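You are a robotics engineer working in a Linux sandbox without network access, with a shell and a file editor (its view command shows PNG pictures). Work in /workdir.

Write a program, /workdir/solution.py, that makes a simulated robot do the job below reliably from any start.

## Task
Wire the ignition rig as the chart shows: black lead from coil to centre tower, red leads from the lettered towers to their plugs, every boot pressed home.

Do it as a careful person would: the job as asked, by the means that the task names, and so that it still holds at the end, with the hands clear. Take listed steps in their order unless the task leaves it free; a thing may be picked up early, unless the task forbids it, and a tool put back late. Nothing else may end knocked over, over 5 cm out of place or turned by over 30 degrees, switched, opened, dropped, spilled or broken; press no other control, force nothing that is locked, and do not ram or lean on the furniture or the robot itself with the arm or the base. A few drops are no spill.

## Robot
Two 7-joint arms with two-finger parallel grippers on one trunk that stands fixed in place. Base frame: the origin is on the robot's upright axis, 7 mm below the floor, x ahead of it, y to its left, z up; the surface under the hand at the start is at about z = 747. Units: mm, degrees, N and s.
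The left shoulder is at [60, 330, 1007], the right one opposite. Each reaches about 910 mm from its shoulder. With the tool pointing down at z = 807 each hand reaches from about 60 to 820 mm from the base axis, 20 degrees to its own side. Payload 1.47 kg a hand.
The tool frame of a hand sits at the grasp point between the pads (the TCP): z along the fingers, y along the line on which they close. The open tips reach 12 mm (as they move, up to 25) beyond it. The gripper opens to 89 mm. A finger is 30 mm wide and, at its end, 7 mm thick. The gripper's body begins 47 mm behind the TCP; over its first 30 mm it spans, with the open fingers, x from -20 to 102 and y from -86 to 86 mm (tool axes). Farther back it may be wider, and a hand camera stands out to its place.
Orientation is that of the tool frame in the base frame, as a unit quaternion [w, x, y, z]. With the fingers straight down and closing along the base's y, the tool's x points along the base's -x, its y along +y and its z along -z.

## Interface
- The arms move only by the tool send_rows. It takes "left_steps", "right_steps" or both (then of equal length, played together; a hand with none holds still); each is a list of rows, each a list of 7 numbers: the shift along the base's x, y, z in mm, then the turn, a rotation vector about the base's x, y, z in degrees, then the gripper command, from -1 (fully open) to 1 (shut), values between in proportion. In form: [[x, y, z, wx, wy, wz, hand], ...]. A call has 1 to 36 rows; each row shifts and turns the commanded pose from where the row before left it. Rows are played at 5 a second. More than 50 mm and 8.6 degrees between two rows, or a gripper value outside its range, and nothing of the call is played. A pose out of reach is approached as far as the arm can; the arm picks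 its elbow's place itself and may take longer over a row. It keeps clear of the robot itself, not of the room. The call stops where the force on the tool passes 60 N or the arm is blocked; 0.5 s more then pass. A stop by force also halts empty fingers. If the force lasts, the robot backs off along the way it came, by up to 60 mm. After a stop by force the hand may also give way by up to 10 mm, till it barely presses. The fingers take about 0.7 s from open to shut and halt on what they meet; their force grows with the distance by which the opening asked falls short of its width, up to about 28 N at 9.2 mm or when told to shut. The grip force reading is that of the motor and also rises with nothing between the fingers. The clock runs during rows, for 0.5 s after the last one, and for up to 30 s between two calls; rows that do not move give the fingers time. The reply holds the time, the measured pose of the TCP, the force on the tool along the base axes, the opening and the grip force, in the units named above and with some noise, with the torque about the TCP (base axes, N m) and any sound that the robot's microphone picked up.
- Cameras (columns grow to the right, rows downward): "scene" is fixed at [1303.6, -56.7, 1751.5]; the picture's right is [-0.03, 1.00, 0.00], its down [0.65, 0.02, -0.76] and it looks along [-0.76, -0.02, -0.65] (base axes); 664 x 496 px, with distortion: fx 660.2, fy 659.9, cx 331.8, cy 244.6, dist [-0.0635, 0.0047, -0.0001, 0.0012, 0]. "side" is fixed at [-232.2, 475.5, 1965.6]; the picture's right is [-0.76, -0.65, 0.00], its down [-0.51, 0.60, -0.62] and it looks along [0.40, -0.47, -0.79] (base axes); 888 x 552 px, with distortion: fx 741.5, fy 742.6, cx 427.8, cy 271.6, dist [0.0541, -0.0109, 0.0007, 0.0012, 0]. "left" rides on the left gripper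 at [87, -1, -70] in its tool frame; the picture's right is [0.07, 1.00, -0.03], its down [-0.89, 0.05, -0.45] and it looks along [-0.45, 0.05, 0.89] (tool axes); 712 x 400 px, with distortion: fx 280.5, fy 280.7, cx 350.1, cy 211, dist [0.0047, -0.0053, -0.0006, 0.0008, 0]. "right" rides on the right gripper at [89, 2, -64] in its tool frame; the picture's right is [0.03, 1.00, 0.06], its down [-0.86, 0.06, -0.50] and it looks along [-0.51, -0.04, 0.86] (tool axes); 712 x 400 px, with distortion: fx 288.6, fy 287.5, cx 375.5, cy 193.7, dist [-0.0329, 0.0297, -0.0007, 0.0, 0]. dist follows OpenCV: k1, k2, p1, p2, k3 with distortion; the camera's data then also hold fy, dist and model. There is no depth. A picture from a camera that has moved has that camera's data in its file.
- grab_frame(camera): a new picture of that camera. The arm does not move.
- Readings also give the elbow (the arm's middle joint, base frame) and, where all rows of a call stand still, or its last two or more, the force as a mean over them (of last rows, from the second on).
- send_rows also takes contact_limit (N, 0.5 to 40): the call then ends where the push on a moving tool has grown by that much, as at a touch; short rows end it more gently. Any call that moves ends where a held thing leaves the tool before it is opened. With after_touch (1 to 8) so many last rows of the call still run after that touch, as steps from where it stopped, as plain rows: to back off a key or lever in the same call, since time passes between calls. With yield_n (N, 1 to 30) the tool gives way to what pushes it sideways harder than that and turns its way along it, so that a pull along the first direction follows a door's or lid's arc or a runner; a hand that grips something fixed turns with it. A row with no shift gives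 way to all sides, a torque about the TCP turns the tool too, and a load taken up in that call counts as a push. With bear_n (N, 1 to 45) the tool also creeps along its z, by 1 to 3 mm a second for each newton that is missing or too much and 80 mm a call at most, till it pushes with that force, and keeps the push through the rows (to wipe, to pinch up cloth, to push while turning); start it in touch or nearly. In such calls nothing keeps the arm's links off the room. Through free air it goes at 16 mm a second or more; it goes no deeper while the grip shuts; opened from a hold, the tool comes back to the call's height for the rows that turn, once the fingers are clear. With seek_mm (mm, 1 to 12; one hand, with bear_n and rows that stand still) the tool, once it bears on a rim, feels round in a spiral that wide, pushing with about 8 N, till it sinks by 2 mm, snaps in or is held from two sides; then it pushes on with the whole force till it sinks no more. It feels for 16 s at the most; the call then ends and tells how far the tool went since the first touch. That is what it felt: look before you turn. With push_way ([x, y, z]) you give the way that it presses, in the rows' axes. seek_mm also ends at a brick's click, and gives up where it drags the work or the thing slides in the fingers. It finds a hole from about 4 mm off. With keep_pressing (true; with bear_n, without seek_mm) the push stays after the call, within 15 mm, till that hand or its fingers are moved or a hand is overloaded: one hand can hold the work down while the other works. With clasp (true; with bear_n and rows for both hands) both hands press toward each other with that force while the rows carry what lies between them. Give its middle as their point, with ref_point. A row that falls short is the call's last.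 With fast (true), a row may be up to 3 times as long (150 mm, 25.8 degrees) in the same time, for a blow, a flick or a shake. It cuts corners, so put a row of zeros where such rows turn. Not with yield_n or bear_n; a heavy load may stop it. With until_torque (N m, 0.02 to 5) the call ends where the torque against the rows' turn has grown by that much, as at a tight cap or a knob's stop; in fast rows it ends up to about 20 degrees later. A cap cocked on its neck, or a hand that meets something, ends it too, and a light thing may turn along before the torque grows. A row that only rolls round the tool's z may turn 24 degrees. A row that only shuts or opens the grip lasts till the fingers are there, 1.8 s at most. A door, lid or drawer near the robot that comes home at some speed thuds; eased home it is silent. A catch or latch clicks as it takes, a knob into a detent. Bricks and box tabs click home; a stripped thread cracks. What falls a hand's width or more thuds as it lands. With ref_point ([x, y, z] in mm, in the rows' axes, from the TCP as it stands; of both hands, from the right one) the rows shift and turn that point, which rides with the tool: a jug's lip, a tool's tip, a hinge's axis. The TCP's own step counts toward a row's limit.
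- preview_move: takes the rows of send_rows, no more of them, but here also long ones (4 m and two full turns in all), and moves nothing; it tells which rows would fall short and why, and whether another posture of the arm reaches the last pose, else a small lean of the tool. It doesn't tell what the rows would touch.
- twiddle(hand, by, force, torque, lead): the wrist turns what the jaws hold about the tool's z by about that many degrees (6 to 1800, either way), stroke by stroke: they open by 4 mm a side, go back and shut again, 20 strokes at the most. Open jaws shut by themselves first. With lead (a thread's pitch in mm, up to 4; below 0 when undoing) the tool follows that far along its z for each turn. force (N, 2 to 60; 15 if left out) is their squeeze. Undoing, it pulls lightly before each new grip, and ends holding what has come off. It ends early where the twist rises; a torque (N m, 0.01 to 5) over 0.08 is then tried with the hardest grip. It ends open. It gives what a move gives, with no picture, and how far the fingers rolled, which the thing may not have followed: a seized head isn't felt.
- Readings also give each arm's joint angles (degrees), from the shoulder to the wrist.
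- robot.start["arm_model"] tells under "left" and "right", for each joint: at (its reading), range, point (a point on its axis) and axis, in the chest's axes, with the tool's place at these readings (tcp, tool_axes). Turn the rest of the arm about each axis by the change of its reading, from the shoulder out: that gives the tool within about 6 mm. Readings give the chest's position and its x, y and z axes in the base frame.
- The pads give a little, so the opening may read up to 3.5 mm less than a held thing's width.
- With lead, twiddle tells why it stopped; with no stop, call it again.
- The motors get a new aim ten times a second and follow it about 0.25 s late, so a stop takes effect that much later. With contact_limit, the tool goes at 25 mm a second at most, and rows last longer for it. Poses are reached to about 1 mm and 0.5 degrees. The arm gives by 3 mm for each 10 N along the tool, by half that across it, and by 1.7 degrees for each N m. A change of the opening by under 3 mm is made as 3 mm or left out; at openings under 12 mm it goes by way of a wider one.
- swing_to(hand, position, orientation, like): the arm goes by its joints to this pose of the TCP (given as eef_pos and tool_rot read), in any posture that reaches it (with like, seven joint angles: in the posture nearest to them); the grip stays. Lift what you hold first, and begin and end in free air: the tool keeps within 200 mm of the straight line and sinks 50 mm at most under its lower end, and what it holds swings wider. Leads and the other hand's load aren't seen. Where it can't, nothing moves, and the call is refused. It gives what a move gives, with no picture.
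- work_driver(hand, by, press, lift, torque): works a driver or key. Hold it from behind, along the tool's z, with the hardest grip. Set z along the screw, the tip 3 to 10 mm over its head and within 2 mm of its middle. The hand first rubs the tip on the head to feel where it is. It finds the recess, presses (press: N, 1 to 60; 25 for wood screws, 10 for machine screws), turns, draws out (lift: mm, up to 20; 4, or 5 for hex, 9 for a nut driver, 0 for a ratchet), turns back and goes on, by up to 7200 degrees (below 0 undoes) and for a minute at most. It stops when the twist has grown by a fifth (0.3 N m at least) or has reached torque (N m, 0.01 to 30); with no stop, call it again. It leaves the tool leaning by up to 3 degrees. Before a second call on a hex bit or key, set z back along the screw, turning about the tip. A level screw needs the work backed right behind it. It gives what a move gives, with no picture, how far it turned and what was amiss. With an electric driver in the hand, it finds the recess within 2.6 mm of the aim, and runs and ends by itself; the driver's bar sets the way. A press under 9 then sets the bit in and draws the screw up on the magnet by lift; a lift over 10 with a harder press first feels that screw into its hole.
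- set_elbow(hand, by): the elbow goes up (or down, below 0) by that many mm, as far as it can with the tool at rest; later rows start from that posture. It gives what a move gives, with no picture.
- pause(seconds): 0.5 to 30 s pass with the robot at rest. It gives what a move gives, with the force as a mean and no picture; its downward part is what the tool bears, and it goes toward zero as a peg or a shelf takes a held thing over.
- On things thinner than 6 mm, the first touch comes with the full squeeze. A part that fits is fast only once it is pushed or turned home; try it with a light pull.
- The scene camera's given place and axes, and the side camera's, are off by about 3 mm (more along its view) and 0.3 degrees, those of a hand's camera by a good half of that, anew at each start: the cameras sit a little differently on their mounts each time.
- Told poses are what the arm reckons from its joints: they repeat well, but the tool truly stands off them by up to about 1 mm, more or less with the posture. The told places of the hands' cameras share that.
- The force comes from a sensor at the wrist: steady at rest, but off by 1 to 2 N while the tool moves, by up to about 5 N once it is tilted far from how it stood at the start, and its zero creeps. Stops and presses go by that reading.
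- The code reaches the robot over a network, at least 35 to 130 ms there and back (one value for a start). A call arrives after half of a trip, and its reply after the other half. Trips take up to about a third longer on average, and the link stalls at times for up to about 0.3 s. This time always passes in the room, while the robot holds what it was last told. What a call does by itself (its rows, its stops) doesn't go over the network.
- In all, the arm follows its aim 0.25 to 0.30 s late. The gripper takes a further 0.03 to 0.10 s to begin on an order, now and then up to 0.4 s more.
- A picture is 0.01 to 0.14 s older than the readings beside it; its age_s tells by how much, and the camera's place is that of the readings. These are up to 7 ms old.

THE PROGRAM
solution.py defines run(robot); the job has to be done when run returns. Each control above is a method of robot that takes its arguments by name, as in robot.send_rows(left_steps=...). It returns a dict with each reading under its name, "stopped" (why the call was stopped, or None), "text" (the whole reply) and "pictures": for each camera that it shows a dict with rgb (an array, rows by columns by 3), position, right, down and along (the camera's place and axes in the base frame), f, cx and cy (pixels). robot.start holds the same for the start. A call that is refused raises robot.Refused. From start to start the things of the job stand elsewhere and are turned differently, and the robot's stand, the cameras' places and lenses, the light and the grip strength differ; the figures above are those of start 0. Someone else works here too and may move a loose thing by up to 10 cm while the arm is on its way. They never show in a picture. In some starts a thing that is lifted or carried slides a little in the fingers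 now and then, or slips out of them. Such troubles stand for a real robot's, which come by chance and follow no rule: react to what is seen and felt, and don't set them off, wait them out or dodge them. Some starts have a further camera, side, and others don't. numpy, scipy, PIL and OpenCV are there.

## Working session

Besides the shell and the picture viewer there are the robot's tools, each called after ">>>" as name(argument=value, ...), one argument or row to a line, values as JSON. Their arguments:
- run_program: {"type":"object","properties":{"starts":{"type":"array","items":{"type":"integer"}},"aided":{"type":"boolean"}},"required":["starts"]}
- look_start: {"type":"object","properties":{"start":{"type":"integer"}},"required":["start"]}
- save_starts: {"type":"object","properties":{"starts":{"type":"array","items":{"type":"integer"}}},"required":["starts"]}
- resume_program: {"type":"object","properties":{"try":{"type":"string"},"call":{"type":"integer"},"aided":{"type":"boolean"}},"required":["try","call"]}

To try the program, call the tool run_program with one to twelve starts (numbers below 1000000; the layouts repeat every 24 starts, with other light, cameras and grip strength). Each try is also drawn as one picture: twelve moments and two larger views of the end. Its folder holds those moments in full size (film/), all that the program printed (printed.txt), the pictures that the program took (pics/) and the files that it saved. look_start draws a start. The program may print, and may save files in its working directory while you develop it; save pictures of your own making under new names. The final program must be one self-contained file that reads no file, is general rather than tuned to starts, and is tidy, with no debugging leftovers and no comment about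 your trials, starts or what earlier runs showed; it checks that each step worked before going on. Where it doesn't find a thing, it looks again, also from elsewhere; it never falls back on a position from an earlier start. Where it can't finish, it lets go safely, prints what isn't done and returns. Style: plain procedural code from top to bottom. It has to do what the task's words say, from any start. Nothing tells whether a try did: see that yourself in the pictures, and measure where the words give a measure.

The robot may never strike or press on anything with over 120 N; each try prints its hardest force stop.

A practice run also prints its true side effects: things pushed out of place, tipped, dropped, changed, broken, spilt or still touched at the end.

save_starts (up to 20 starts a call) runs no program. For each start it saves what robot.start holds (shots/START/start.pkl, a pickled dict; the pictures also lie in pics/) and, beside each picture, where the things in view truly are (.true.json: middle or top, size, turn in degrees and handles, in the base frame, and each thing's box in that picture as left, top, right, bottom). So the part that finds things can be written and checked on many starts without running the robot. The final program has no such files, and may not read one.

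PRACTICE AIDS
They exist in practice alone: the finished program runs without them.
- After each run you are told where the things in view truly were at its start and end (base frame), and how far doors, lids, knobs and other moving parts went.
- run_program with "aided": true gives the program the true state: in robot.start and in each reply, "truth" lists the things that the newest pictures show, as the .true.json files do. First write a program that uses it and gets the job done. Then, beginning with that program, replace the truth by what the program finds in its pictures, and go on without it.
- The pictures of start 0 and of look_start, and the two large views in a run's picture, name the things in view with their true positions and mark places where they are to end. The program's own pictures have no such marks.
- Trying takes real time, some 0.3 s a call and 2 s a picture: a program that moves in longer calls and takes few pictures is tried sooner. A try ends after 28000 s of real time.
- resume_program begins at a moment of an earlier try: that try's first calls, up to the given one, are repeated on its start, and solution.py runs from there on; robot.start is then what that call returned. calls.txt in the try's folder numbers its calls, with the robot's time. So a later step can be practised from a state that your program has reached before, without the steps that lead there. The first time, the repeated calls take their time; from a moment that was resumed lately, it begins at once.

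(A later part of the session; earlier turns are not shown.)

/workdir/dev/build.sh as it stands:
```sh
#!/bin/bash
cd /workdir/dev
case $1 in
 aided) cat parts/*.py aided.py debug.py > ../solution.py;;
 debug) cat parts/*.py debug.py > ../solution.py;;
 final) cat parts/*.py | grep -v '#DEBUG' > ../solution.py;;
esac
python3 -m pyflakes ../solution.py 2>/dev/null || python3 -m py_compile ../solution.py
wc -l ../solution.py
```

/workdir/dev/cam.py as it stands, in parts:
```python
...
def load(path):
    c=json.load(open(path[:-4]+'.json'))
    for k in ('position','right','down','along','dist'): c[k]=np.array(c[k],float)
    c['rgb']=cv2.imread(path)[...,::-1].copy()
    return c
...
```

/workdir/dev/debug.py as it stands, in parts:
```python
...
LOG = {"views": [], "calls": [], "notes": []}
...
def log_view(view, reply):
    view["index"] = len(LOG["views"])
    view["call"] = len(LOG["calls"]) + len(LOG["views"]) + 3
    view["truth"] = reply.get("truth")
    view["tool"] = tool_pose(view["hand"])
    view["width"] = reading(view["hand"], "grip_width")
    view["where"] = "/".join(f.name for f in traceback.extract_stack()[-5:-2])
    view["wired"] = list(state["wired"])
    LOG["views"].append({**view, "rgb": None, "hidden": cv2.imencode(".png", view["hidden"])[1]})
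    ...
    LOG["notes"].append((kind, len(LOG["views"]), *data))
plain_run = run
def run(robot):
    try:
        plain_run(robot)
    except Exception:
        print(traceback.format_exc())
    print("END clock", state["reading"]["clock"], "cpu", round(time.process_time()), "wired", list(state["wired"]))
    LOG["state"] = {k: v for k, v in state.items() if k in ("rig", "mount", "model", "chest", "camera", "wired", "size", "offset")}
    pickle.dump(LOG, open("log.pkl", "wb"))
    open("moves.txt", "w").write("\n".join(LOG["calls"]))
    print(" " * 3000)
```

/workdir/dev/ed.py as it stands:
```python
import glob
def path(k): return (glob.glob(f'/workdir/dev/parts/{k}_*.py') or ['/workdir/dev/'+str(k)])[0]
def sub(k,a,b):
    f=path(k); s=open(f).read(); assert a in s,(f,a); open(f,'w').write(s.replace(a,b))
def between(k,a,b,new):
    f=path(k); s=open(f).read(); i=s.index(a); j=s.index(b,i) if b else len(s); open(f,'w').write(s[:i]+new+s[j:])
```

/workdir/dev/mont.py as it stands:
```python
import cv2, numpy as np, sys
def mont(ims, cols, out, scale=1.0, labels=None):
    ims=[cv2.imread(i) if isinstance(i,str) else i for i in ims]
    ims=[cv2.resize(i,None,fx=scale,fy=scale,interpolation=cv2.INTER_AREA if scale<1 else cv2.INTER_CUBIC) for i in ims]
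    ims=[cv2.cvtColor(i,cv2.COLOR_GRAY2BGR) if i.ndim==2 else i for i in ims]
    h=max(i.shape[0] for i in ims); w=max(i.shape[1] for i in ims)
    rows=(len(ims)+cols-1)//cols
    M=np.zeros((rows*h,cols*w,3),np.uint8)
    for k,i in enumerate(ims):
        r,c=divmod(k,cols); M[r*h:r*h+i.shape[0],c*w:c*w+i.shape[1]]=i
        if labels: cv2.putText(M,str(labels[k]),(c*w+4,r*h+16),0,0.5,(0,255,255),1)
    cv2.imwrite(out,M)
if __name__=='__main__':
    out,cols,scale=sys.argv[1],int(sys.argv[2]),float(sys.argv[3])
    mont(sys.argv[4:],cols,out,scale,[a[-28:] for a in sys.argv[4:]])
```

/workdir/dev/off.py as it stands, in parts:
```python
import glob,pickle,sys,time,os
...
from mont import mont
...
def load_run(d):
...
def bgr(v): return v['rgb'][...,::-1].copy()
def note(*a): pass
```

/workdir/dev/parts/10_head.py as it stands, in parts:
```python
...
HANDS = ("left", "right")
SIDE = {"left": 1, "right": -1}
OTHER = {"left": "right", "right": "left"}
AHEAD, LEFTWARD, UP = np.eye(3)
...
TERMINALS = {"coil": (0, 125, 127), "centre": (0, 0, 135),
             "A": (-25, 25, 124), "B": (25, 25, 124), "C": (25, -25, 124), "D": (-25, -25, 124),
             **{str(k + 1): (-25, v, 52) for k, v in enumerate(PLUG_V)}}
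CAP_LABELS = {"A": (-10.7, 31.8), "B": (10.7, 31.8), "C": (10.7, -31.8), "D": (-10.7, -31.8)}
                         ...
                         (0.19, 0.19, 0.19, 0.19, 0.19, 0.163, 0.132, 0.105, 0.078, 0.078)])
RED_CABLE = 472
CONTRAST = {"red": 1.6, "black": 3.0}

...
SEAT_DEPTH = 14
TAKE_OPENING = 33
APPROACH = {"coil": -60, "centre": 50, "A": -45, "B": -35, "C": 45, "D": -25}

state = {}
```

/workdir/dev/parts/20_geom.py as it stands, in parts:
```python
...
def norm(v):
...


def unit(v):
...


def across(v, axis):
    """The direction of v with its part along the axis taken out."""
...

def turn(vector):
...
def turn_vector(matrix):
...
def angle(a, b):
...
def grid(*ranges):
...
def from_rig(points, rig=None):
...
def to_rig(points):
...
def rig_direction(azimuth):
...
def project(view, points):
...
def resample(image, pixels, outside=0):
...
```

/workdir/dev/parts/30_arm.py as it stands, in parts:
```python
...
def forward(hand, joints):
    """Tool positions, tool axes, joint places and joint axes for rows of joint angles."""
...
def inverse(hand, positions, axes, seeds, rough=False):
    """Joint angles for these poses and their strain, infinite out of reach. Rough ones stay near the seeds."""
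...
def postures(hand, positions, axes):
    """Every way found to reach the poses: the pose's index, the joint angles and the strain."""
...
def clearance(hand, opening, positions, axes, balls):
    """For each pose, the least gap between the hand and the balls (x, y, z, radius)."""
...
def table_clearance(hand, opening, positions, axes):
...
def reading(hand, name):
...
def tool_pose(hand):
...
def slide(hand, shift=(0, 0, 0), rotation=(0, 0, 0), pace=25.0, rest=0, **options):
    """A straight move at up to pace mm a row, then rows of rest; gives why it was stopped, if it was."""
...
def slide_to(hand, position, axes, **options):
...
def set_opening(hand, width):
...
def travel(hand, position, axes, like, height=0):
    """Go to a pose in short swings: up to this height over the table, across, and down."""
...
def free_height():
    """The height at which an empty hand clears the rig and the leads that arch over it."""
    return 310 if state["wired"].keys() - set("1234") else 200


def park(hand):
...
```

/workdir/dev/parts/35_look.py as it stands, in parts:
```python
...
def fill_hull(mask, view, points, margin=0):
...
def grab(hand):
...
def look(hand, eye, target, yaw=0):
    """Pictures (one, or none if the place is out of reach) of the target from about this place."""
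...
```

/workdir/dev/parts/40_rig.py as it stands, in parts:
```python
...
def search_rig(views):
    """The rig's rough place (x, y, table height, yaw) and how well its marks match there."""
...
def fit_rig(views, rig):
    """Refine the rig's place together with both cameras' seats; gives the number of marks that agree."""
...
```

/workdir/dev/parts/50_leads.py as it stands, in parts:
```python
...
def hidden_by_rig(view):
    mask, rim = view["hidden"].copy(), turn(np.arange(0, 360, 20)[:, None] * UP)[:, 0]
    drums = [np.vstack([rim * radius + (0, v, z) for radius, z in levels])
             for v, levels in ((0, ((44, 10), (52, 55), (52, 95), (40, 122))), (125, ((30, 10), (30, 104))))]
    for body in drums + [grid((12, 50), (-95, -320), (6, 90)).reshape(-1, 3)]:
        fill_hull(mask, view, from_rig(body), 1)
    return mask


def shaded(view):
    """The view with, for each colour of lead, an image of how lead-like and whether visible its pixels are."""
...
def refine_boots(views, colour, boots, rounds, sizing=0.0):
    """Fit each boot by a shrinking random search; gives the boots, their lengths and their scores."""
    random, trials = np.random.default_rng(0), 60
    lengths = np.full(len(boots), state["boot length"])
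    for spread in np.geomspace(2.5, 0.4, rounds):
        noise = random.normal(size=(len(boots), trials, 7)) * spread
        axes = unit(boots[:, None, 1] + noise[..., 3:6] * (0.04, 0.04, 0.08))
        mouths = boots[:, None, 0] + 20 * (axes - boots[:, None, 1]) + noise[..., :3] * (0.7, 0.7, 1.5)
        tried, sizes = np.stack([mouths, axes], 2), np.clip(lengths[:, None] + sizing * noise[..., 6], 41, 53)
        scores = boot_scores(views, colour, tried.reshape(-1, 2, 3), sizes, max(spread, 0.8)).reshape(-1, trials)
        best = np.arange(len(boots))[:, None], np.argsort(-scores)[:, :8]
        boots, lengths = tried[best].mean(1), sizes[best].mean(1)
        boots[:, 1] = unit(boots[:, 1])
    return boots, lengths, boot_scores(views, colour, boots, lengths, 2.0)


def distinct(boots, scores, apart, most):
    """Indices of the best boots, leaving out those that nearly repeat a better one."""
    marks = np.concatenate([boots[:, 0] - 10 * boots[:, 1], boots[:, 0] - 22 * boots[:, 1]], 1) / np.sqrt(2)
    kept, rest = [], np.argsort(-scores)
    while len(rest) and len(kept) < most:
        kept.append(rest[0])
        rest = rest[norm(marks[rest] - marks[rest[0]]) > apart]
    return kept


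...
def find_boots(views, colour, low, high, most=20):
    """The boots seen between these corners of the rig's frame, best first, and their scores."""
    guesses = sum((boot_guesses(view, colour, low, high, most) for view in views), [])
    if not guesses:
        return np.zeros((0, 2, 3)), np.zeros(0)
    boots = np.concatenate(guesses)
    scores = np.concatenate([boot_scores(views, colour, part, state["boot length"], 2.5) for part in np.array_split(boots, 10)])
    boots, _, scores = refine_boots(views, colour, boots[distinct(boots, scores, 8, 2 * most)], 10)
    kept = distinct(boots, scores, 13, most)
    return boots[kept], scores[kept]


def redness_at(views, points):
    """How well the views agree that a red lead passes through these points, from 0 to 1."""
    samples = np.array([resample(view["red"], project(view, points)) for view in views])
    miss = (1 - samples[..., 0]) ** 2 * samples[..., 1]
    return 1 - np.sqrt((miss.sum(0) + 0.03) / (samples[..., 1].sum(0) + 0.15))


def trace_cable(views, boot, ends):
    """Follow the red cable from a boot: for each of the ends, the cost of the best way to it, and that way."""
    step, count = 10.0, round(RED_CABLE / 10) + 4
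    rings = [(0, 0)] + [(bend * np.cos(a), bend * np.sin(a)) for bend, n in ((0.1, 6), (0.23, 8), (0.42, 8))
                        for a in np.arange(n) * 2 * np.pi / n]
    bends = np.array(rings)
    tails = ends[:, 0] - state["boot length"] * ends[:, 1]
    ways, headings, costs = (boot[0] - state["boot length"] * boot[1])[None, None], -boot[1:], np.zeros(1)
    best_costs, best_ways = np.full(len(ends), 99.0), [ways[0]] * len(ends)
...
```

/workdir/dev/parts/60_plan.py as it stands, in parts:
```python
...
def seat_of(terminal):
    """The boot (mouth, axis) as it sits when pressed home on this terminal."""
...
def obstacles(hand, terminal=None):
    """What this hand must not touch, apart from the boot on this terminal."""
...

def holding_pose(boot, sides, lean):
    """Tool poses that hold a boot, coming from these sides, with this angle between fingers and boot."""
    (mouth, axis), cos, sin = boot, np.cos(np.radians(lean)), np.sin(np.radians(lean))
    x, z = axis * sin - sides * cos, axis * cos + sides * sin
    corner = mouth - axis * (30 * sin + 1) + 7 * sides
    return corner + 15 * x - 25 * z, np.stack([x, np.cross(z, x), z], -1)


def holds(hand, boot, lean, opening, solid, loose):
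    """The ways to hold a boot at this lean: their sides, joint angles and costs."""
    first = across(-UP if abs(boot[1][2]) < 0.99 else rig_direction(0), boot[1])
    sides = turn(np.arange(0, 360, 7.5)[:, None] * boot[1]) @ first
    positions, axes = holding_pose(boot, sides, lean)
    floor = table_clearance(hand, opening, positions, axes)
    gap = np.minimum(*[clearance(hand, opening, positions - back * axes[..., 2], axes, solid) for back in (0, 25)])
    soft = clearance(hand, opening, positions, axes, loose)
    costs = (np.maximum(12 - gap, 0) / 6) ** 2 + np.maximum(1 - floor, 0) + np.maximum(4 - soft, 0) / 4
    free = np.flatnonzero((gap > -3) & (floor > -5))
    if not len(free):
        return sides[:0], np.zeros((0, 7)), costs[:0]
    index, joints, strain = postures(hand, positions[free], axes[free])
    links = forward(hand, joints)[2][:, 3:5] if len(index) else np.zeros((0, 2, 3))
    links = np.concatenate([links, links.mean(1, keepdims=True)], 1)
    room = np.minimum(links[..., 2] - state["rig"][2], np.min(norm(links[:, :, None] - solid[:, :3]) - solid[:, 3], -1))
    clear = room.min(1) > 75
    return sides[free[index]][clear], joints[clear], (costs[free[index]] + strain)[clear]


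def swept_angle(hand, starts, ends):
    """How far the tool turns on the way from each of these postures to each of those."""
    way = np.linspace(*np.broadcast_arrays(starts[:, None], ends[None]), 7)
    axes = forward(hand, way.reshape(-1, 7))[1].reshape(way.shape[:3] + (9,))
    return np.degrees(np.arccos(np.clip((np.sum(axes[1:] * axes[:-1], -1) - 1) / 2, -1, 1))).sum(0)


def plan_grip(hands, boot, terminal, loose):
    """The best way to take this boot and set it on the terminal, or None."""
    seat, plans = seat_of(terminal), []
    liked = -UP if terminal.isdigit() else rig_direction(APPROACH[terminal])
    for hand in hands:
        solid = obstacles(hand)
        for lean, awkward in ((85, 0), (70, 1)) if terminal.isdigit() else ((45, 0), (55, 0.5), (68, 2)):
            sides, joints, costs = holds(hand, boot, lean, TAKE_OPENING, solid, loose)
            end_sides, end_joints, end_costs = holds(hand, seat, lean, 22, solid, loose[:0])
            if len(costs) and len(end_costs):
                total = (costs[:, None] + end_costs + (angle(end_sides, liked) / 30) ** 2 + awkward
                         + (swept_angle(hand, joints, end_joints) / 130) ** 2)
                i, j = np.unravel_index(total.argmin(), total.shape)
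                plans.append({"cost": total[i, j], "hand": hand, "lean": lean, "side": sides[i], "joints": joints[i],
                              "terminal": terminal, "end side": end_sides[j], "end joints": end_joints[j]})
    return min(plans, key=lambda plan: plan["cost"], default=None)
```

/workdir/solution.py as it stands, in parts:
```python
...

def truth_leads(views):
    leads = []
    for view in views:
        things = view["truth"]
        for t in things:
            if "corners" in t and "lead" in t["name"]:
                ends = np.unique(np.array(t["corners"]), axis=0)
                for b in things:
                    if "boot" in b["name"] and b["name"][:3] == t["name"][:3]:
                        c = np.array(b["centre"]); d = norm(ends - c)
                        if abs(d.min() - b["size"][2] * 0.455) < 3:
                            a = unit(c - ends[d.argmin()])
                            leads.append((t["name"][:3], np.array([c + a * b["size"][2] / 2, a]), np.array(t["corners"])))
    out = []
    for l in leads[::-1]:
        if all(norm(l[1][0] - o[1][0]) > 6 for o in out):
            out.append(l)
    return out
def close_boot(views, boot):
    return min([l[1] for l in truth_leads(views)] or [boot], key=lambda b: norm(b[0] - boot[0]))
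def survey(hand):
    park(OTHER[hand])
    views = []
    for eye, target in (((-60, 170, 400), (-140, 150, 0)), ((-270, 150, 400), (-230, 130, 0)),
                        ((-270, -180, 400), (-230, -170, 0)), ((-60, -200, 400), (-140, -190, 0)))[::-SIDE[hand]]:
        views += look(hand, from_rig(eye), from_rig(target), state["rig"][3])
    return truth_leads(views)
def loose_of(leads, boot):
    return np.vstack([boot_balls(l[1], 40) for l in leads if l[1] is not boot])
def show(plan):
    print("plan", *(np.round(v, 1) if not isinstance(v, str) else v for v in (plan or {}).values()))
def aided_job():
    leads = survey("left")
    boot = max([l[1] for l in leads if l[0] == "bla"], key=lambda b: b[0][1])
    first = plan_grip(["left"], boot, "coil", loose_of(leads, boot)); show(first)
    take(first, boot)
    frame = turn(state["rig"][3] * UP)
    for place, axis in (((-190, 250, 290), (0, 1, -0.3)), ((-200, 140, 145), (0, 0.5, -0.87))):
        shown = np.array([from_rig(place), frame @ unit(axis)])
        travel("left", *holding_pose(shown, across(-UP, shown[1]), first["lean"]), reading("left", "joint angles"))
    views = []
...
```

```bash
cd /workdir/dev && cp -r parts parts_old_010 && cp aided.py aided_010.py && python3 - <<'E'
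from ed import *
sub(10,'RED_CABLE = 472\n','BOOT_LENGTH = 47\nRED_CABLE = 472\n')
sub(10,'TAKE_OPENING = 33\n','TAKE_OPENING = 26\nORDER = ("coil", "centre", "1", "2", "3", "4", "C", "B", "D", "A")\nCOLOUR = {name: "red" if len(name) == 1 else "black" for name in ORDER}\n')
sub(50,'state["boot length"]','BOOT_LENGTH')
sub(50,'lengths = np.full(len(boots), BOOT_LENGTH)','lengths = np.full(len(boots), float(BOOT_LENGTH))')
between(50,'def redness_at','def trace_cable','''def likeness(views, colour, points):
    """How well the views agree that a lead of this colour passes through these points, from 0 to 1."""
    samples = np.array([resample(view[colour], project(view, points)) for view in views])
    miss = np.maximum(1 - samples[..., 0], 0) ** 2 * samples[..., 1]
    return 1 - np.sqrt((miss.sum(0) + 0.03) / (samples[..., 1].sum(0) + 0.15))


def clutter(views):
    """Balls where red leads lie on the table."""
    points = from_rig(grid(range(-380, -40, 3), range(-520, 460, 3), [5])[:, :, 0])
    points = points[likeness(views, "red", points) > 0.62]
    return np.c_[points, np.full(len(points), 2.5)]


def apart_from(balls, boot):
    """The balls that belong neither to this boot nor to the first piece of its cable."""
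    behind = np.clip((boot[0] - balls[:, :3]) @ boot[1], 8, 90)
    offsets = (balls[:, :3] - boot[0] + behind[:, None] * boot[1])[:, :2]
    return balls[norm(offsets) > np.interp(behind, (8, 12, 35, 50, 90), (15, 11, 11, 7, 12))]


''')
sub(50,'redness_at(views, points)','likeness(views, "red", points)')
sub(50,'''    marks = np.concatenate([boots[:, 0] - 10 * boots[:, 1], boots[:, 0] - 22 * boots[:, 1]], 1) / np.sqrt(2)
    kept, rest = [], np.argsort(-scores)
    while len(rest) and len(kept) < most:
        kept.append(rest[0])
        rest = rest[norm(marks[rest] - marks[rest[0]]) > apart]
''','''    marks = boots[:, :1] - np.array(stations)[:, None] * boots[:, 1:]
    kept, rest = [], np.argsort(-scores)
    while len(rest) and len(kept) < most:
        kept.append(rest[0])
        rest = rest[norm(marks[rest, None] - marks[rest[0], :, None]).min((1, 2)) > 9]
''')
sub(50,'def distinct(boots, scores, apart, most):\n    """Indices of the best boots, leaving out those that nearly repeat a better one."""','def distinct(boots, scores, stations, most):\n    """Indices of the best boots, without those that meet a better one at these distances from the mouth."""')
sub(50,'distinct(boots, scores, 8, 2 * most)','distinct(boots, scores, [10], 2 * most)')
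sub(50,'distinct(boots, scores, 13, most)','distinct(boots, scores, [3, 11, 19, 27, 35], most)')

between(60,'def holding_pose','def swept_angle','''def holding_pose(boot, sides, lean):
    """Tool poses that hold a boot, coming from these sides, with this angle between fingers and boot."""
    (mouth, axis), cos, sin = boot, np.cos(np.radians(lean)), np.sin(np.radians(lean))
    x, z = axis * sin - sides * cos, axis * cos + sides * sin
    corner = mouth - axis * (30 * sin + 1) + 7 * sides
    return corner + 15 * x - 25 * z, np.stack([x, np.cross(z, x), z], -1)


def run_up(terminal, sides):
    """Where the straight way to a terminal begins, from the seat; without a terminal, the way to a boot."""
    if terminal is None:
        return -35 * sides
    length = 50 if terminal.isdigit() else 80 if terminal in CAP_LABELS else 0
    return -(SEAT_DEPTH + 24) * seat_of(terminal)[1] - length * sides


def holds(hand, boot, lean, solid, loose, terminal=None):
    """The ways to hold a boot at this lean: their sides, joint angles and costs."""
    first = across(-UP if abs(boot[1][2]) < 0.99 else rig_direction(0), boot[1])
    sides = turn(np.arange(0, 360, 7.5)[:, None] * boot[1]) @ first
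    positions, axes = holding_pose(boot, sides, lean)
    opening = 22 if terminal else TAKE_OPENING
    floor = table_clearance(hand, opening, positions, axes)
    gap = np.minimum(*[clearance(hand, opening, positions - back * axes[..., 2], axes, solid) for back in (0, 25)])
    soft = clearance(hand, opening, positions, axes, loose)
    costs = (np.maximum(12 - gap, 0) / 6) ** 2 + np.maximum(1 - floor, 0) + np.maximum(2 - soft, 0) / 2
    free = np.flatnonzero((gap > -3) & (floor > -5))
    index, joints, strain = postures(hand, positions[free], axes[free])
    index = free[index]
    strain += inverse(hand, (positions + run_up(terminal, sides))[index], axes[index], joints)[1] / 4
    links = forward(hand, joints)[2][:, 3:5]
    links = np.concatenate([links, links.mean(1, keepdims=True)], 1)
    room = np.minimum(links[..., 2] - state["rig"][2], np.min(norm(links[:, :, None] - solid[:, :3]) - solid[:, 3], -1))
    good = (room.min(1) > 75) & np.isfinite(strain)
    return sides[index][good], joints[good], (costs[index] + strain)[good]


''')
between(60,'def plan_grip',None,'''def plan_grip(hands, boot, terminal, loose):
    """The best way to take this boot and set it on the terminal; else one to lay it aside; else None."""
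    seat, plans, loose = seat_of(terminal), [], apart_from(loose, boot)
    liked = -UP if terminal.isdigit() else rig_direction(APPROACH[terminal])
    leans = {85: 0, 70: 1, 55: 99} if terminal.isdigit() else {45: 0, 55: 0.5, 68: 2, 85: 99}
    for hand, lean in itertools.product(hands, leans):
        solid = obstacles(hand)
        sides, joints, costs = holds(hand, boot, lean, solid, loose)
        if not len(costs):
            continue
        plan = {"hand": hand, "lean": lean, "boot": boot, "terminal": terminal, "loose": loose}
        i = costs.argmin()
        plans.append({**plan, "cost": costs[i] + 15, "side": sides[i], "joints": joints[i], "direct": False})
        end_sides, end_joints, end_costs = holds(hand, seat, lean, solid, loose[:0], terminal)
        if len(end_costs):
            total = (costs[:, None] + end_costs + (angle(end_sides, liked) / 30) ** 2 + leans[lean]
                     + (swept_angle(hand, joints, end_joints) / 130) ** 2)
            i, j = np.unravel_index(total.argmin(), total.shape)
            plans.append({**plan, "cost": total[i, j], "side": sides[i], "joints": joints[i], "direct": True,
                          "end side": end_sides[j], "end joints": end_joints[j]})
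    return min(plans, key=lambda plan: plan["cost"], default=None)


def resting_pose(plan):
    """The tool pose that lays the held boot on a free part of the table, swung round as its cable allows."""
    mouth, axis = plan["boot"]
    if COLOUR[plan["terminal"]] == "black":
        mouth, axis = from_rig((-180, 280, 0)), rig_direction(90)
    swings, backs = grid(range(-70, 71, 2), (10, 40, 70)).reshape(-1, 2).T
    headings = turn(swings[:, None] * UP) @ across(axis, UP)
    mouths = mouth - 300 * across(axis, UP) + (300 - backs)[:, None] * headings
    mouths[:, 2] = state["rig"][2] + 9
    bodies = mouths[:, None] - np.arange(0, 61, 10)[:, None] * headings[:, None]
    room = np.minimum(cKDTree(plan["loose"][:, :2]).query(bodies[..., :2])[0].min(1), 45)
    u, v, _ = to_rig(mouths).T
    astray = abs(u - np.clip(u, -300, np.where(v > 260, -60, -140)))
    positions, axes = holding_pose((mouths, headings), -UP, plan["lean"])
    strain = inverse(plan["hand"], positions, axes, np.tile(plan["joints"], (len(axes), 1)))[1]
    best = np.argmin(astray / 2 - room + abs(swings) / 3 + backs / 10 + 3 * np.minimum(strain, 100))
    return positions[best], axes[best]


''')
E
cat > parts/70_hands.py <<'E'
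# ---------------------------------------------------------------- taking and seating boots

def close_views(plan):
    """Two pictures of the plan's boot, taken side by side from as near as there is room."""
    hand, (mouth, axis) = plan["hand"], plan["boot"]
    seat, camera_axes = state["camera"][hand]
    distances, tilts, shifts = grid((195, 225, 260, 300), (0, 15, -15, 30, -30), (0, 30, -30)).reshape(-1, 3).T
    along = unit(plan["side"] - UP)
    down = across(-axis, along)
    right = np.cross(down, along)
    frames = turn(tilts[:, None] * right) @ np.column_stack([right, down, along])
    axes = frames @ camera_axes
    middles = mouth - 22 * axis - distances[:, None] * frames[..., 2] + shifts[:, None] * right - axes @ seat
    costs = distances / 30 + abs(tilts) / 15 + abs(shifts) / 25
    for positions in (middles + 45 * right, middles - 45 * right):
        costs += inverse(hand, positions, axes, np.tile(plan["joints"], (len(axes), 1)))[1] / 2
        costs += np.maximum(20 - clearance(hand, 89, positions, axes, obstacles(hand)), 0)
    best = costs.argmin()
    require(costs[best] < 30, "there is no room to look at the boot")
    travel(hand, middles[best] + 45 * right, axes[best], plan["joints"], free_height())
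    set_opening(hand, 89)
    first = grab(hand)
    slide(hand, -90 * right, rest=2)
    return [shaded(first), shaded(grab(hand))]


def sight_closely(plan):
    """The plan's boot, measured from close by."""
    views, colour, (mouth, axis) = close_views(plan), COLOUR[plan["terminal"]], plan["boot"]
    middle = to_rig(mouth - 20 * axis)
    boots = find_boots(views, colour, middle - (70, 70, 15), middle + (70, 70, 15), 5)[0]
    boots, lengths, scores = refine_boots(views, colour, np.r_[boots, [plan["boot"]]], 60, sizing=0.5)
    moved = boots[:, 0] - mouth
    same = (abs(moved @ np.cross(axis, plan["side"])) < 9) & (norm(moved) < 28) & (angle(boots[:, 1], axis) < 35)
    best = np.argmax(scores * same)
    note("close", plan["boot"], boots, lengths, scores, same, best)  #DEBUG
    require(same[best] and scores[best] > 0.5, "the boot is not where it was seen")
    boot = boots[best]
    gap = to_rig(boot[0] - 15 * boot[1])[2] - 0.185 * lengths[best] - 10 * abs(boot[1, 2])
    if gap < 2.5:
        boot[0, 2] -= 0.8 * gap
    return boot


def require_held(hand):
    require(14 < reading(hand, "grip_width") < 21, f"the {hand} hand holds no single boot")


def take(plan):
    """Grip the plan's boot and lift it. Fingers that land on a neighbouring lead first sweep that aside."""
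    hand, boot = plan["hand"], sight_closely(plan)
    side = across(plan["side"], boot[1])
    position, axes = holding_pose(boot, side, plan["lean"])
    opening = TAKE_OPENING + 10 * (to_rig(boot[0] - 20 * boot[1])[2] > 35)
    set_opening(hand, opening)
    travel(hand, position + run_up(None, side), axes, plan["joints"])
    for sweeps_left in (2, 1, 0):
        stopped = slide_to(hand, position, axes, pace=5, rest=1, contact_limit=12)
        short = (position - reading(hand, "eef_pos")) @ side
        note("short", short, reading(hand, "force"))  #DEBUG
        if short < 2.5 or not sweeps_left:
            break
        if stopped:
            slide(hand, 5 * side)
        set_opening(hand, opening + 26)
        slide_to(hand, position - 25 * side, axes)
        set_opening(hand, opening)
    state["held"][hand] = plan
    set_opening(hand, 0)
    plan["shortfall"] = (reading(hand, "eef_pos") - position) @ axes * (1, 0, 1)
    grab(hand)  #DEBUG
    slide(hand, run_up(None, side), pace=10)
    grab(hand)  #DEBUG
    note("held", hand, (boot[0] - position) @ axes - plan["shortfall"], plan["lean"], reading(hand, "grip_width"))  #DEBUG
    require_held(hand)
    require(short < 3, "the grip is too shallow to press with")
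    require(plan["direct"], "the lead has to be laid aside first")


def find_post(hand, home, axes, side, axis):
    """Set the held boot on the post, trying beside the first aim where only its rim lands on the tip."""
    beside = np.cross(side, axis)
    for a, b in ((0, 0), (3.5, 0), (-3.5, 0), (0, 3.5), (0, -3.5), (7, 0), (-7, 0)):
        aim = home + a * side + b * beside
        slide_to(hand, aim - (SEAT_DEPTH + 7) * axis, axes, pace=8, rest=1)
        require_held(hand)
        slide_to(hand, aim, axes, pace=2.5, contact_limit=7)
        depth = SEAT_DEPTH + (reading(hand, "eef_pos") - home) @ axis
        note("depth", a, b, depth, (reading(hand, "eef_pos") - aim) @ side, (reading(hand, "eef_pos") - aim) @ beside)  #DEBUG
        if depth > 4 or "snap" in state["heard"]:
            return True
        slide(hand, -6 * axis)
    return False


def press_home(hand, home, axes, axis, unloaded):
    """Push in short steps, keeping the boot straight, till it snaps; then ease off."""
    for _ in range(14):
        (position, tool), force = tool_pose(hand), reading(hand, "force") - unloaded
        note("push", (position - home) @ axis, -force @ axis)  #DEBUG
        if "snap" in state["heard"] or -force @ axis > 46 or (position - home) @ axis > 7:
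            break
        slide(hand, 2.5 * axis + 0.2 * (force - axis * (force @ axis)), turn_vector(axes @ tool.T), rest=2)
    for _ in range(3):
        force = reading(hand, "force") - unloaded
        if norm(force) > 5:
            slide(hand, 0.35 * force, pace=5, rest=2)
    note("relaxed", (reading(hand, "eef_pos") - home) @ axis, reading(hand, "force") - unloaded, state["heard"])  #DEBUG


def seat_boot(plan):
    hand, terminal, side = plan["hand"], plan["terminal"], plan["end side"]
    axis = seat_of(terminal)[1]
    home, axes = holding_pose(seat_of(terminal), side, plan["lean"])
    home = home + axes @ plan["shortfall"]
    entry, hover = home + run_up(terminal, side), home - (SEAT_DEPTH + 12) * axis
    travel(hand, entry, axes, plan["end joints"], to_rig(entry)[2])
    slide_to(hand, hover, axes, pace=12, rest=2)
    grab(hand)  #DEBUG
    note("held", hand, (seat_of(terminal)[0] - home) @ axes, plan["lean"], reading(hand, "grip_width"))  #DEBUG
    unloaded = reading(hand, "force")
    state["heard"] = state["heard"].replace("snap", "")
    if find_post(hand, home, axes, side, axis):
        press_home(hand, home, axes, axis, unloaded)
    if "snap" not in state["heard"]:
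        grab(hand)  #DEBUG
        for position in (hover, entry):
            slide_to(hand, position, axes, pace=12)
        raise RuntimeError("the boot did not snap home")
    set_opening(hand, reading(hand, "grip_width") + 7)
    state["wired"].append(terminal)
    del state["held"][hand]
    slide(hand, -20 * side - 10 * axes[:, 2], pace=8)
    slide(hand, -30 * side - 70 * axes[:, 2], pace=15)


def hold_ready(plan):
    """Hold the black lead's second boot before the rig, where the cable is slack from either terminal."""
    place = from_rig((-120, 145 if plan["terminal"] == "coil" else -20, 150))
    side = plan.get("end side", across(plan["side"], UP))
    travel(plan["hand"], *holding_pose((place, -UP), side, plan["lean"]), plan.get("end joints", plan["joints"]))


def lay_down(hand):
    plan = state["held"].pop(hand)
    hanging = COLOUR[plan["terminal"]] == "black" and (state["held"] or state["mate"][plan["terminal"]] in state["wired"])
    if reading(hand, "grip_width") > 3 and hanging:
        hold_ready(plan)
    elif reading(hand, "grip_width") > 3:
        position, axes = resting_pose(plan)
        travel(hand, position + 40 * UP, axes, plan["joints"], to_rig(reading(hand, "eef_pos"))[2])
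        slide_to(hand, position + axes @ plan["shortfall"], axes, pace=5, contact_limit=5)
    set_opening(hand, 45)
    slide(hand, 40 * tool_pose(hand)[1][:, 0] - 40 * tool_pose(hand)[1][:, 2] if hanging else 50 * UP, pace=12)


E
cat > parts/80_run.py <<'E'
# ---------------------------------------------------------------- the job

def begin(robot):
    start = robot.start
    state.update(robot=robot, reading=start, model=start["arm_model"], chest=np.array(start["chest position"]),
                 heard="", wired=[], held={}, camera={}, grip=dict.fromkeys(HANDS, -1),
                 mount=dict.fromkeys(HANDS, np.zeros(6)), rig=np.array([650, 0, 741, 0], float))
    for hand in HANDS:
        picture = robot.grab_frame(camera=hand)["pictures"][hand]
        position, axes = tool_pose(hand)
        state["camera"][hand] = ((picture["position"] - position) @ axes,
                                 np.array([picture[key] for key in ("right", "down", "along")]) @ axes)


def locate_rig():
    table = state["rig"][2]
    park("right")
    views = look("left", np.array([640, 40, table + 390]), np.array([580, 20, table]))
    park("left")
    for y in (-300, -80):
        views += look("right", np.array([630, y, table + 390]), np.array([570, 0.7 * y, table]))
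    state["rig"], score = search_rig(views)
    for hand in ("right", "left"):
        park(OTHER[hand])
        for eye, target, yaw in (((-20, -200, 300), (10, -170, 70), -40), ((-150, -60, 290), (0, -60, 80), 0),
                                 ((0, 10, 300), (0, -30, 90), 40), ((-10, -20, 300), (0, -40, 90), -45)):
            views += look(hand, from_rig(eye), from_rig(target), state["rig"][3] + yaw)
        if hand == "right":
            read_chart()
    state["rig"], state["mount"], count = fit_rig(views, state["rig"])
    note("rig", state["rig"], score, count, state["mount"])  #DEBUG


def read_chart():
    for eye, target in (((-60, -170, 280), (90, -200, 70)), ((-60, -270, 280), (90, -230, 70))):
        look("right", from_rig(eye), from_rig(target), state["rig"][3])
    pairs = [("coil", "centre"), "A1", "B3", "C4", "D2"]
    state["mate"] = {a: b for pair in pairs for a, b in (pair, pair[::-1])}


def survey(hand, attempt):
    """Pictures of all the table before the rig; each attempt takes them from other places."""
    park(OTHER[hand])
    places = [((-150, 90), -270), ((-310, 220), -310), ((-310, -130), -310), ((-150, -240), -270)]
    shift, views = (0, 55, -55)[attempt % 3], []
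    for (u, v), aim in places[::-SIDE[hand]]:
        views += look(hand, from_rig((u, v + shift, 400)), from_rig((aim, 0.8 * v + shift, 0)), state["rig"][3])
    require(len(views) > 1, "the table can't be seen")
    return [shaded(view) for view in views]


def plan_black(hands, views, terminal, low, high):
    boots, scores = find_boots(views, "black", low, high, 8)
    note("boots", "black", boots, scores)  #DEBUG
    for name in state["wired"]:
        scores[norm(boots[:, 0] - seat_of(name)[0]) < 50] = 0
    loose = clutter(views)
    rated = [(plan_grip(hands, boot, terminal, loose), score) for boot, score in zip(boots, scores)
             if score > max(0.5, scores.max() - 0.2)]
    rated = [(plan, score) for plan, score in rated if plan]
    require(rated, "no boot of the black lead is in sight and in reach")
    return min(rated, key=lambda item: item[0]["cost"] - 20 * item[1])[0]


def plan_red(views, terminal):
    """Plan for the free end of the lead on the terminal's mate, or for an unused lead if the mate has none."""
    boots, scores = find_boots(views, "red", (-480, -540, -10), (80, 480, 130))
    seats = np.array([seat_of(name) for name in state["wired"]])
    free = (scores > 0.42) & (norm((boots[:, None] - seats).swapaxes(2, 3) @ (1, -20)).min(1) > 25)
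    boots, scores, loose = boots[free], scores[free], clutter(views)
    note("boots", "red", boots, scores)  #DEBUG
    anchors = [name for name in state["wired"] if state["mate"][name] not in state["wired"]]
    require(len(boots) >= max(len(anchors), 1), "too few red boots are in sight")
    doubts = 30 * np.maximum(0.75 - scores, 0)
    costs = np.reshape([trace_cable(views, seat_of(name), boots)[0] for name in anchors], (-1, len(boots))) + doubts
    ends = linear_sum_assignment(costs)[1]
    note("pairs", anchors, costs, ends, boots)  #DEBUG
    if state["mate"][terminal] in anchors:
        own, costs = anchors.index(state["mate"][terminal]), costs[:, ends]
        require(costs[own, own] < 35, "the lead can't be followed to its free end")
        plan = plan_grip(HANDS, boots[ends[own]], terminal, loose)
        require(plan, "the lead's free end is out of reach")
        swaps = np.delete(costs[own] + costs[:, own] - costs[own, own] - costs.diagonal(), own)
        plan["direct"] &= swaps.min(initial=99) > 5
        return plan
    unused, rated = np.delete(np.arange(len(boots)), ends)[:10], []
    for index in unused:
        costs, ways = trace_cable(views, boots[index], boots[unused])
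        costs += doubts[unused] + doubts[index]
        hands = ["right"] if boots[index, 1] @ rig_direction(90) < 0.5 else []
        plan = costs.min() < 35 and plan_grip(hands, boots[index], terminal, loose)
        if plan:
            rated.append((plan, plan["cost"] + costs.min() / 5 - to_rig(ways[costs.argmin()])[:, 0].mean() / 10))
    require(rated, "no unused red lead is in sight and in reach")
    return min(rated, key=lambda item: item[1])[0]


def wire_black_lead(views):
    """The short lead is taken at both ends before either is seated: the left hand holds it up for the right."""
    first = plan_black(["left"], views, "coil", (-420, -400, 0), (60, 400, 100))
    note("plan", first)  #DEBUG
    take(first)
    for place, direction in (((-190, 250, 290), (0, 1, -0.3)), ((-200, 140, 145), (0, 0.5, -0.87))):
        axis = turn(state["rig"][3] * UP) @ unit(direction)
        pose = holding_pose((from_rig(place), axis), across(-UP, axis), first["lean"])
        travel("left", *pose, reading("left", "joint angles"))
    require_held("left")
    views = []
    for eye in ((-260, -190, 340), (-110, -190, 340)):
        views += look("right", from_rig(eye), from_rig((-190, -80, 60)), state["rig"][3] - 70)
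    second = plan_black(["right"], [shaded(view) for view in views], "centre", (-360, -220, 0), (-20, 100, 160))
    note("plan", second)  #DEBUG
    take(second)
    hold_ready(second)
    seat_boot(first)
    park("left")
    seat_boot(second)


def wire(terminal, attempt):
    views = survey("right" if terminal.isdigit() else "left", attempt)
    if COLOUR[terminal] == "red":
        plan = plan_red(views, terminal)
    elif state["mate"][terminal] in state["wired"]:
        plan = plan_black(HANDS, views, terminal, (-300, -260, 0), (120, 400, 220))
    else:
        return wire_black_lead(views)
    note("plan", plan)  #DEBUG
    park(OTHER[plan["hand"]])
    take(plan)
    seat_boot(plan)


def run(robot):
    begin(robot)
    locate_rig()
    attempts = dict.fromkeys(ORDER, 0)
    while len(state["wired"]) < len(ORDER):
        terminal = next(name for name in ORDER if name not in state["wired"])
        if attempts[terminal] == 4:
            break
        try:
            wire(terminal, attempts[terminal])
        except RuntimeError as trouble:
            print(f"{terminal}: {trouble}")
            for hand in list(state["held"])[::-1]:
                lay_down(hand)
                park(hand)
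        attempts[terminal] += 1
    survey("left", 0)  #DEBUG
    for hand in HANDS:
        park(hand)
E
python3 - <<'E'
from ed import *
sub(10,'state = {}\n','''state = {}


def require(condition, trouble):
    if not condition:
        raise RuntimeError(trouble)
''')
sub(30,'state["wired"].keys() - set("1234")','state["wired"]')
between('debug.py','def note(','plain_run = run','''def truth_leads(views):
    leads = []
    for view in views:
        things = view["truth"] or []
        for t in things:
            if "corners" in t and "lead" in t["name"]:
                ends = np.unique(np.array(t["corners"]), axis=0)
                for b in things:
                    if "boot" in b["name"] and b["name"][:3] == t["name"][:3]:
                        c = np.array(b["centre"]); d = norm(ends - c)
                        if abs(d.min() - b["size"][2] * 0.455) < 2:
                            a = unit(c - ends[d.argmin()])
                            leads.append((t["name"][:3], np.array([c + a * b["size"][2] / 2, a]), np.array(t["corners"])))
    out = []
    for l in leads[::-1]:
        if all(norm(l[1][0] - o[1][0]) > 6 for o in out):
            out.append(l)
    return out
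def nearest_truth(point, n=1):
    return min(truth_leads(LOG["views"][-n:]), key=lambda l: norm(l[1][0] - point), default=None)
def note(kind, *data):
    LOG["notes"].append((kind, len(LOG["views"]), *data))
    n = len(LOG["calls"]) + len(LOG["views"]) + 2
    if kind == "rig":
        print("rig", data[0], round(float(data[1]), 2), data[2])
    elif kind == "boots":
        es = [nearest_truth(b[0], 4) for b in data[1]]
        print(n, " boots", *[f"{s:.2f}" + (f"({norm(l[1][0] - b[0]):.0f})" if l else "") for b, s, l in zip(data[1], data[2], es)][:10 if data[0] == "red" else 3])
    elif kind == "pairs" and len(data[0]):
        out = []
        for name, c, e in zip(*data[:3]):
            l = nearest_truth(data[3][e][0], 4)
            out.append(f"{name}>{e}:{c[e]:.0f}/{np.delete(c, e).min(initial=99):.0f}" + ("" if not l or norm(l[2] - seat_of(name)[0] + 43 * seat_of(name)[1]).min() < 15 else " WRONG"))
        print(n, " pairs", *out)
    elif kind == "plan":
        p = data[0]
        print(n, "PLAN", p["terminal"], p["hand"], p["lean"], f"{p['cost']:.1f}", p["direct"], to_rig(p["boot"][0]).astype(int), p["boot"][1], p["joints"].astype(int), p.get("end joints", np.zeros(0)).astype(int))
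    elif kind == "close":
        prior, boots, lengths, scores, same, best = data
        l = nearest_truth(boots[best][0])
        print(n, f" close {scores[best]:.2f} len {lengths[best]:.0f} moved", boots[best][0] - prior[0], "err", boots[best][0] - l[1][0] if l else "")
    elif kind == "held":
        p, R = tool_pose(data[0]); l = nearest_truth(p + R @ data[1])
        if l:
            a = l[1][1] @ R; e = (l[1][0] - p) @ R - data[1]; s, c = np.sin(np.radians(data[2])), np.cos(np.radians(data[2]))
            print(n, f" held w{data[3]} axial {e[0] * s + e[2] * c:.1f} side {e[2] * s - e[0] * c:.1f} y {e[1]:.1f} lean {np.degrees(np.arctan2(a[0], a[2])) - data[2]:.0f}", reading(data[0], "force"))
        else:
            print(n, f" held w{data[3]}", reading(data[0], "force"))
    elif kind == "push":
        print(f"  push {data[0]:.1f}/{data[1]:.0f}N", end="")
    elif kind != "pairs":
        print(n, "", kind, *[np.round(d, 1) if not isinstance(d, str) else d for d in data])
''')
E
cat > aided.py <<'E'
E
cat >> off.py <<'E'
_s=open('/workdir/dev/debug.py').read(); exec(_s[_s.index('def truth_leads'):_s.index('def nearest_truth')])
def groups(L,key):
    out=[];prev=None
    for v in L['views']:
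        if key in v['where']:
            if prev is not None and v['index']==prev+1: out[-1].append(v)
            else: out.append([v])
            prev=v['index']
    return out
E
python3 - <<'E'
from ed import *
sub('debug.py','    view["width"] =','    view["reading"] = {k: v for k, v in state["reading"].items() if k.startswith(("left", "right"))}\n    view["width"] =')
sub('debug.py','"wired", "size", "offset")','"wired", "mate")')
E
./build.sh debug
cat > t14.py <<'E'
from off import *
L=load_run('010_start15'); st=pickle.load(open('../shots/15/start.pkl','rb'))
state['reading']=dict(st); pairs=[("coil","centre"),"A1","B3","C4","D2"]; state["mate"]={a:b for pair in pairs for a,b in (pair,pair[::-1])}
for h in HANDS:
    p=np.array([330.,SIDE[h]*490,1070]); R=turn(SIDE[h]*30*UP)@turn(-12*LEFTWARD)@np.diag([1,-1,-1]); q=inverse(h,p,R,np.array([0.,0,0,110,0,80,0]))[0][0]
    state['reading'].update({h+'_eef_pos':p,h+'_tool_rot':np.roll(Rotation.from_matrix(R).as_quat(),1),h+'_joint angles':q})
for g in groups(L,'survey')[:-1]:
    state['wired']=g[0]['wired']; views=[shaded(v) for v in g]; t=time.time()
    term=next(n for n in ORDER if n not in state['wired'])
    p=plan_red(views,term) if len(term)==1 else plan_black(['left'],views,term,(-420,-400,0),(60,400,100))
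    print(term,p['hand'],p['lean'],round(p['cost'],1),p['direct'],to_rig(p['boot'][0]),len(p['loose']),to_rig(resting_pose(p)[0]),round(time.time()-t,1))
E
python3 t14.py
```

```text
1149 ../solution.py
coil left 45 1.5 True [-147.6  154.     8.6] 2255 [-180.   240.7   30.3] 2.4
1 right 85 2.6 True [-163.6 -253.3    8.2] 2242 [-140.9 -227.4   28.2] 5.5
2 right 85 3.5 True [-202.9 -399.3    8.6] 1970 [-157.2 -364.9   28.2] 5.4
3 right 85 1.3 True [ -17.3 -135.7   95.9] 1818 [-152.8 -348.2   28.2] 5.8
4 right 85 2.2 True [-316.7 -419.    35. ] 1616 [-195.1 -429.4   28.2] 4.8
C left 45 3.7 True [-298.1   94.3   12.1] 1305 [-284.    56.3   30.3] 3.7
B right 55 7.4 True [-252.2  183.2   12. ] 967 [-291.6  145.8   31.1] 3.4
D right 45 4.0 True [-212.   220.1    8.9] 524 [-257.1  188.    30.3] 3.6
A left 45 2.4 True [-77.6 296.6   9.8] 207 [-130.3  279.7   30.3] 3.3
```

```bash
cd /workdir/dev && python3 - <<'E'
from ed import *
sub(50,'''    for body in drums + [grid((12, 50), (-95, -320), (6, 90)).reshape(-1, 3)]:
        fill_hull(mask, view, from_rig(body), 1)
''','''    blocks = [grid((12, 50), (-95, -320), (6, 90))]
    blocks += [grid((-20, 15), (-9, 9), (-9, 9)) + TERMINALS[name] for name in state["wired"] if name.isdigit()]
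    for body in drums + blocks:
        fill_hull(mask, view, from_rig(body.reshape(-1, 3)), 1)
''')
sub(80,'plan = costs.min() < 35 and','plan = costs.min() < 28 and')
sub(80,'costs.min() / 5 -','costs.min() / 2 -')
E
python3 t14.py; ./build.sh debug; wc -l parts/*
```

```text
coil left 45 1.5 True [-147.6  154.     8.6] 2255 [-180.   240.7   30.3] 2.4
1 right 85 2.6 True [-163.6 -253.3    8.2] 2242 [-140.9 -227.4   28.2] 5.5
2 right 85 3.9 True [-203.2 -399.8    8.2] 1972 [-157.3 -365.7   28.2] 5.8
3 right 70 2.7 True [-252.8 -333.9    9.9] 1675 [-207.  -295.7   30.6] 5.7
4 right 70 3.3 True [-318.7 -429.9   18.6] 1592 [-259.9 -420.2   30.6] 5.0
C left 45 3.7 True [-298.2   94.7   11.2] 1306 [-284.    56.8   30.3] 3.9
B right 45 7.3 True [-252.   182.4   13. ] 966 [-291.3  143.4   30.3] 3.7
D right 45 3.6 True [-211.9  219.9    8.9] 526 [-257.   187.9   30.3] 3.7
A left 45 2.4 True [-77.9 296.6   9.8] 207 [-130.5  279.3   30.3] 3.4
1151 ../solution.py
   50 parts/10_head.py
   74 parts/20_geom.py
  196 parts/30_arm.py
   61 parts/35_look.py
   94 parts/40_rig.py
  175 parts/50_leads.py
  106 parts/60_plan.py
  156 parts/70_hands.py
  152 parts/80_run.py
 1064 total
```

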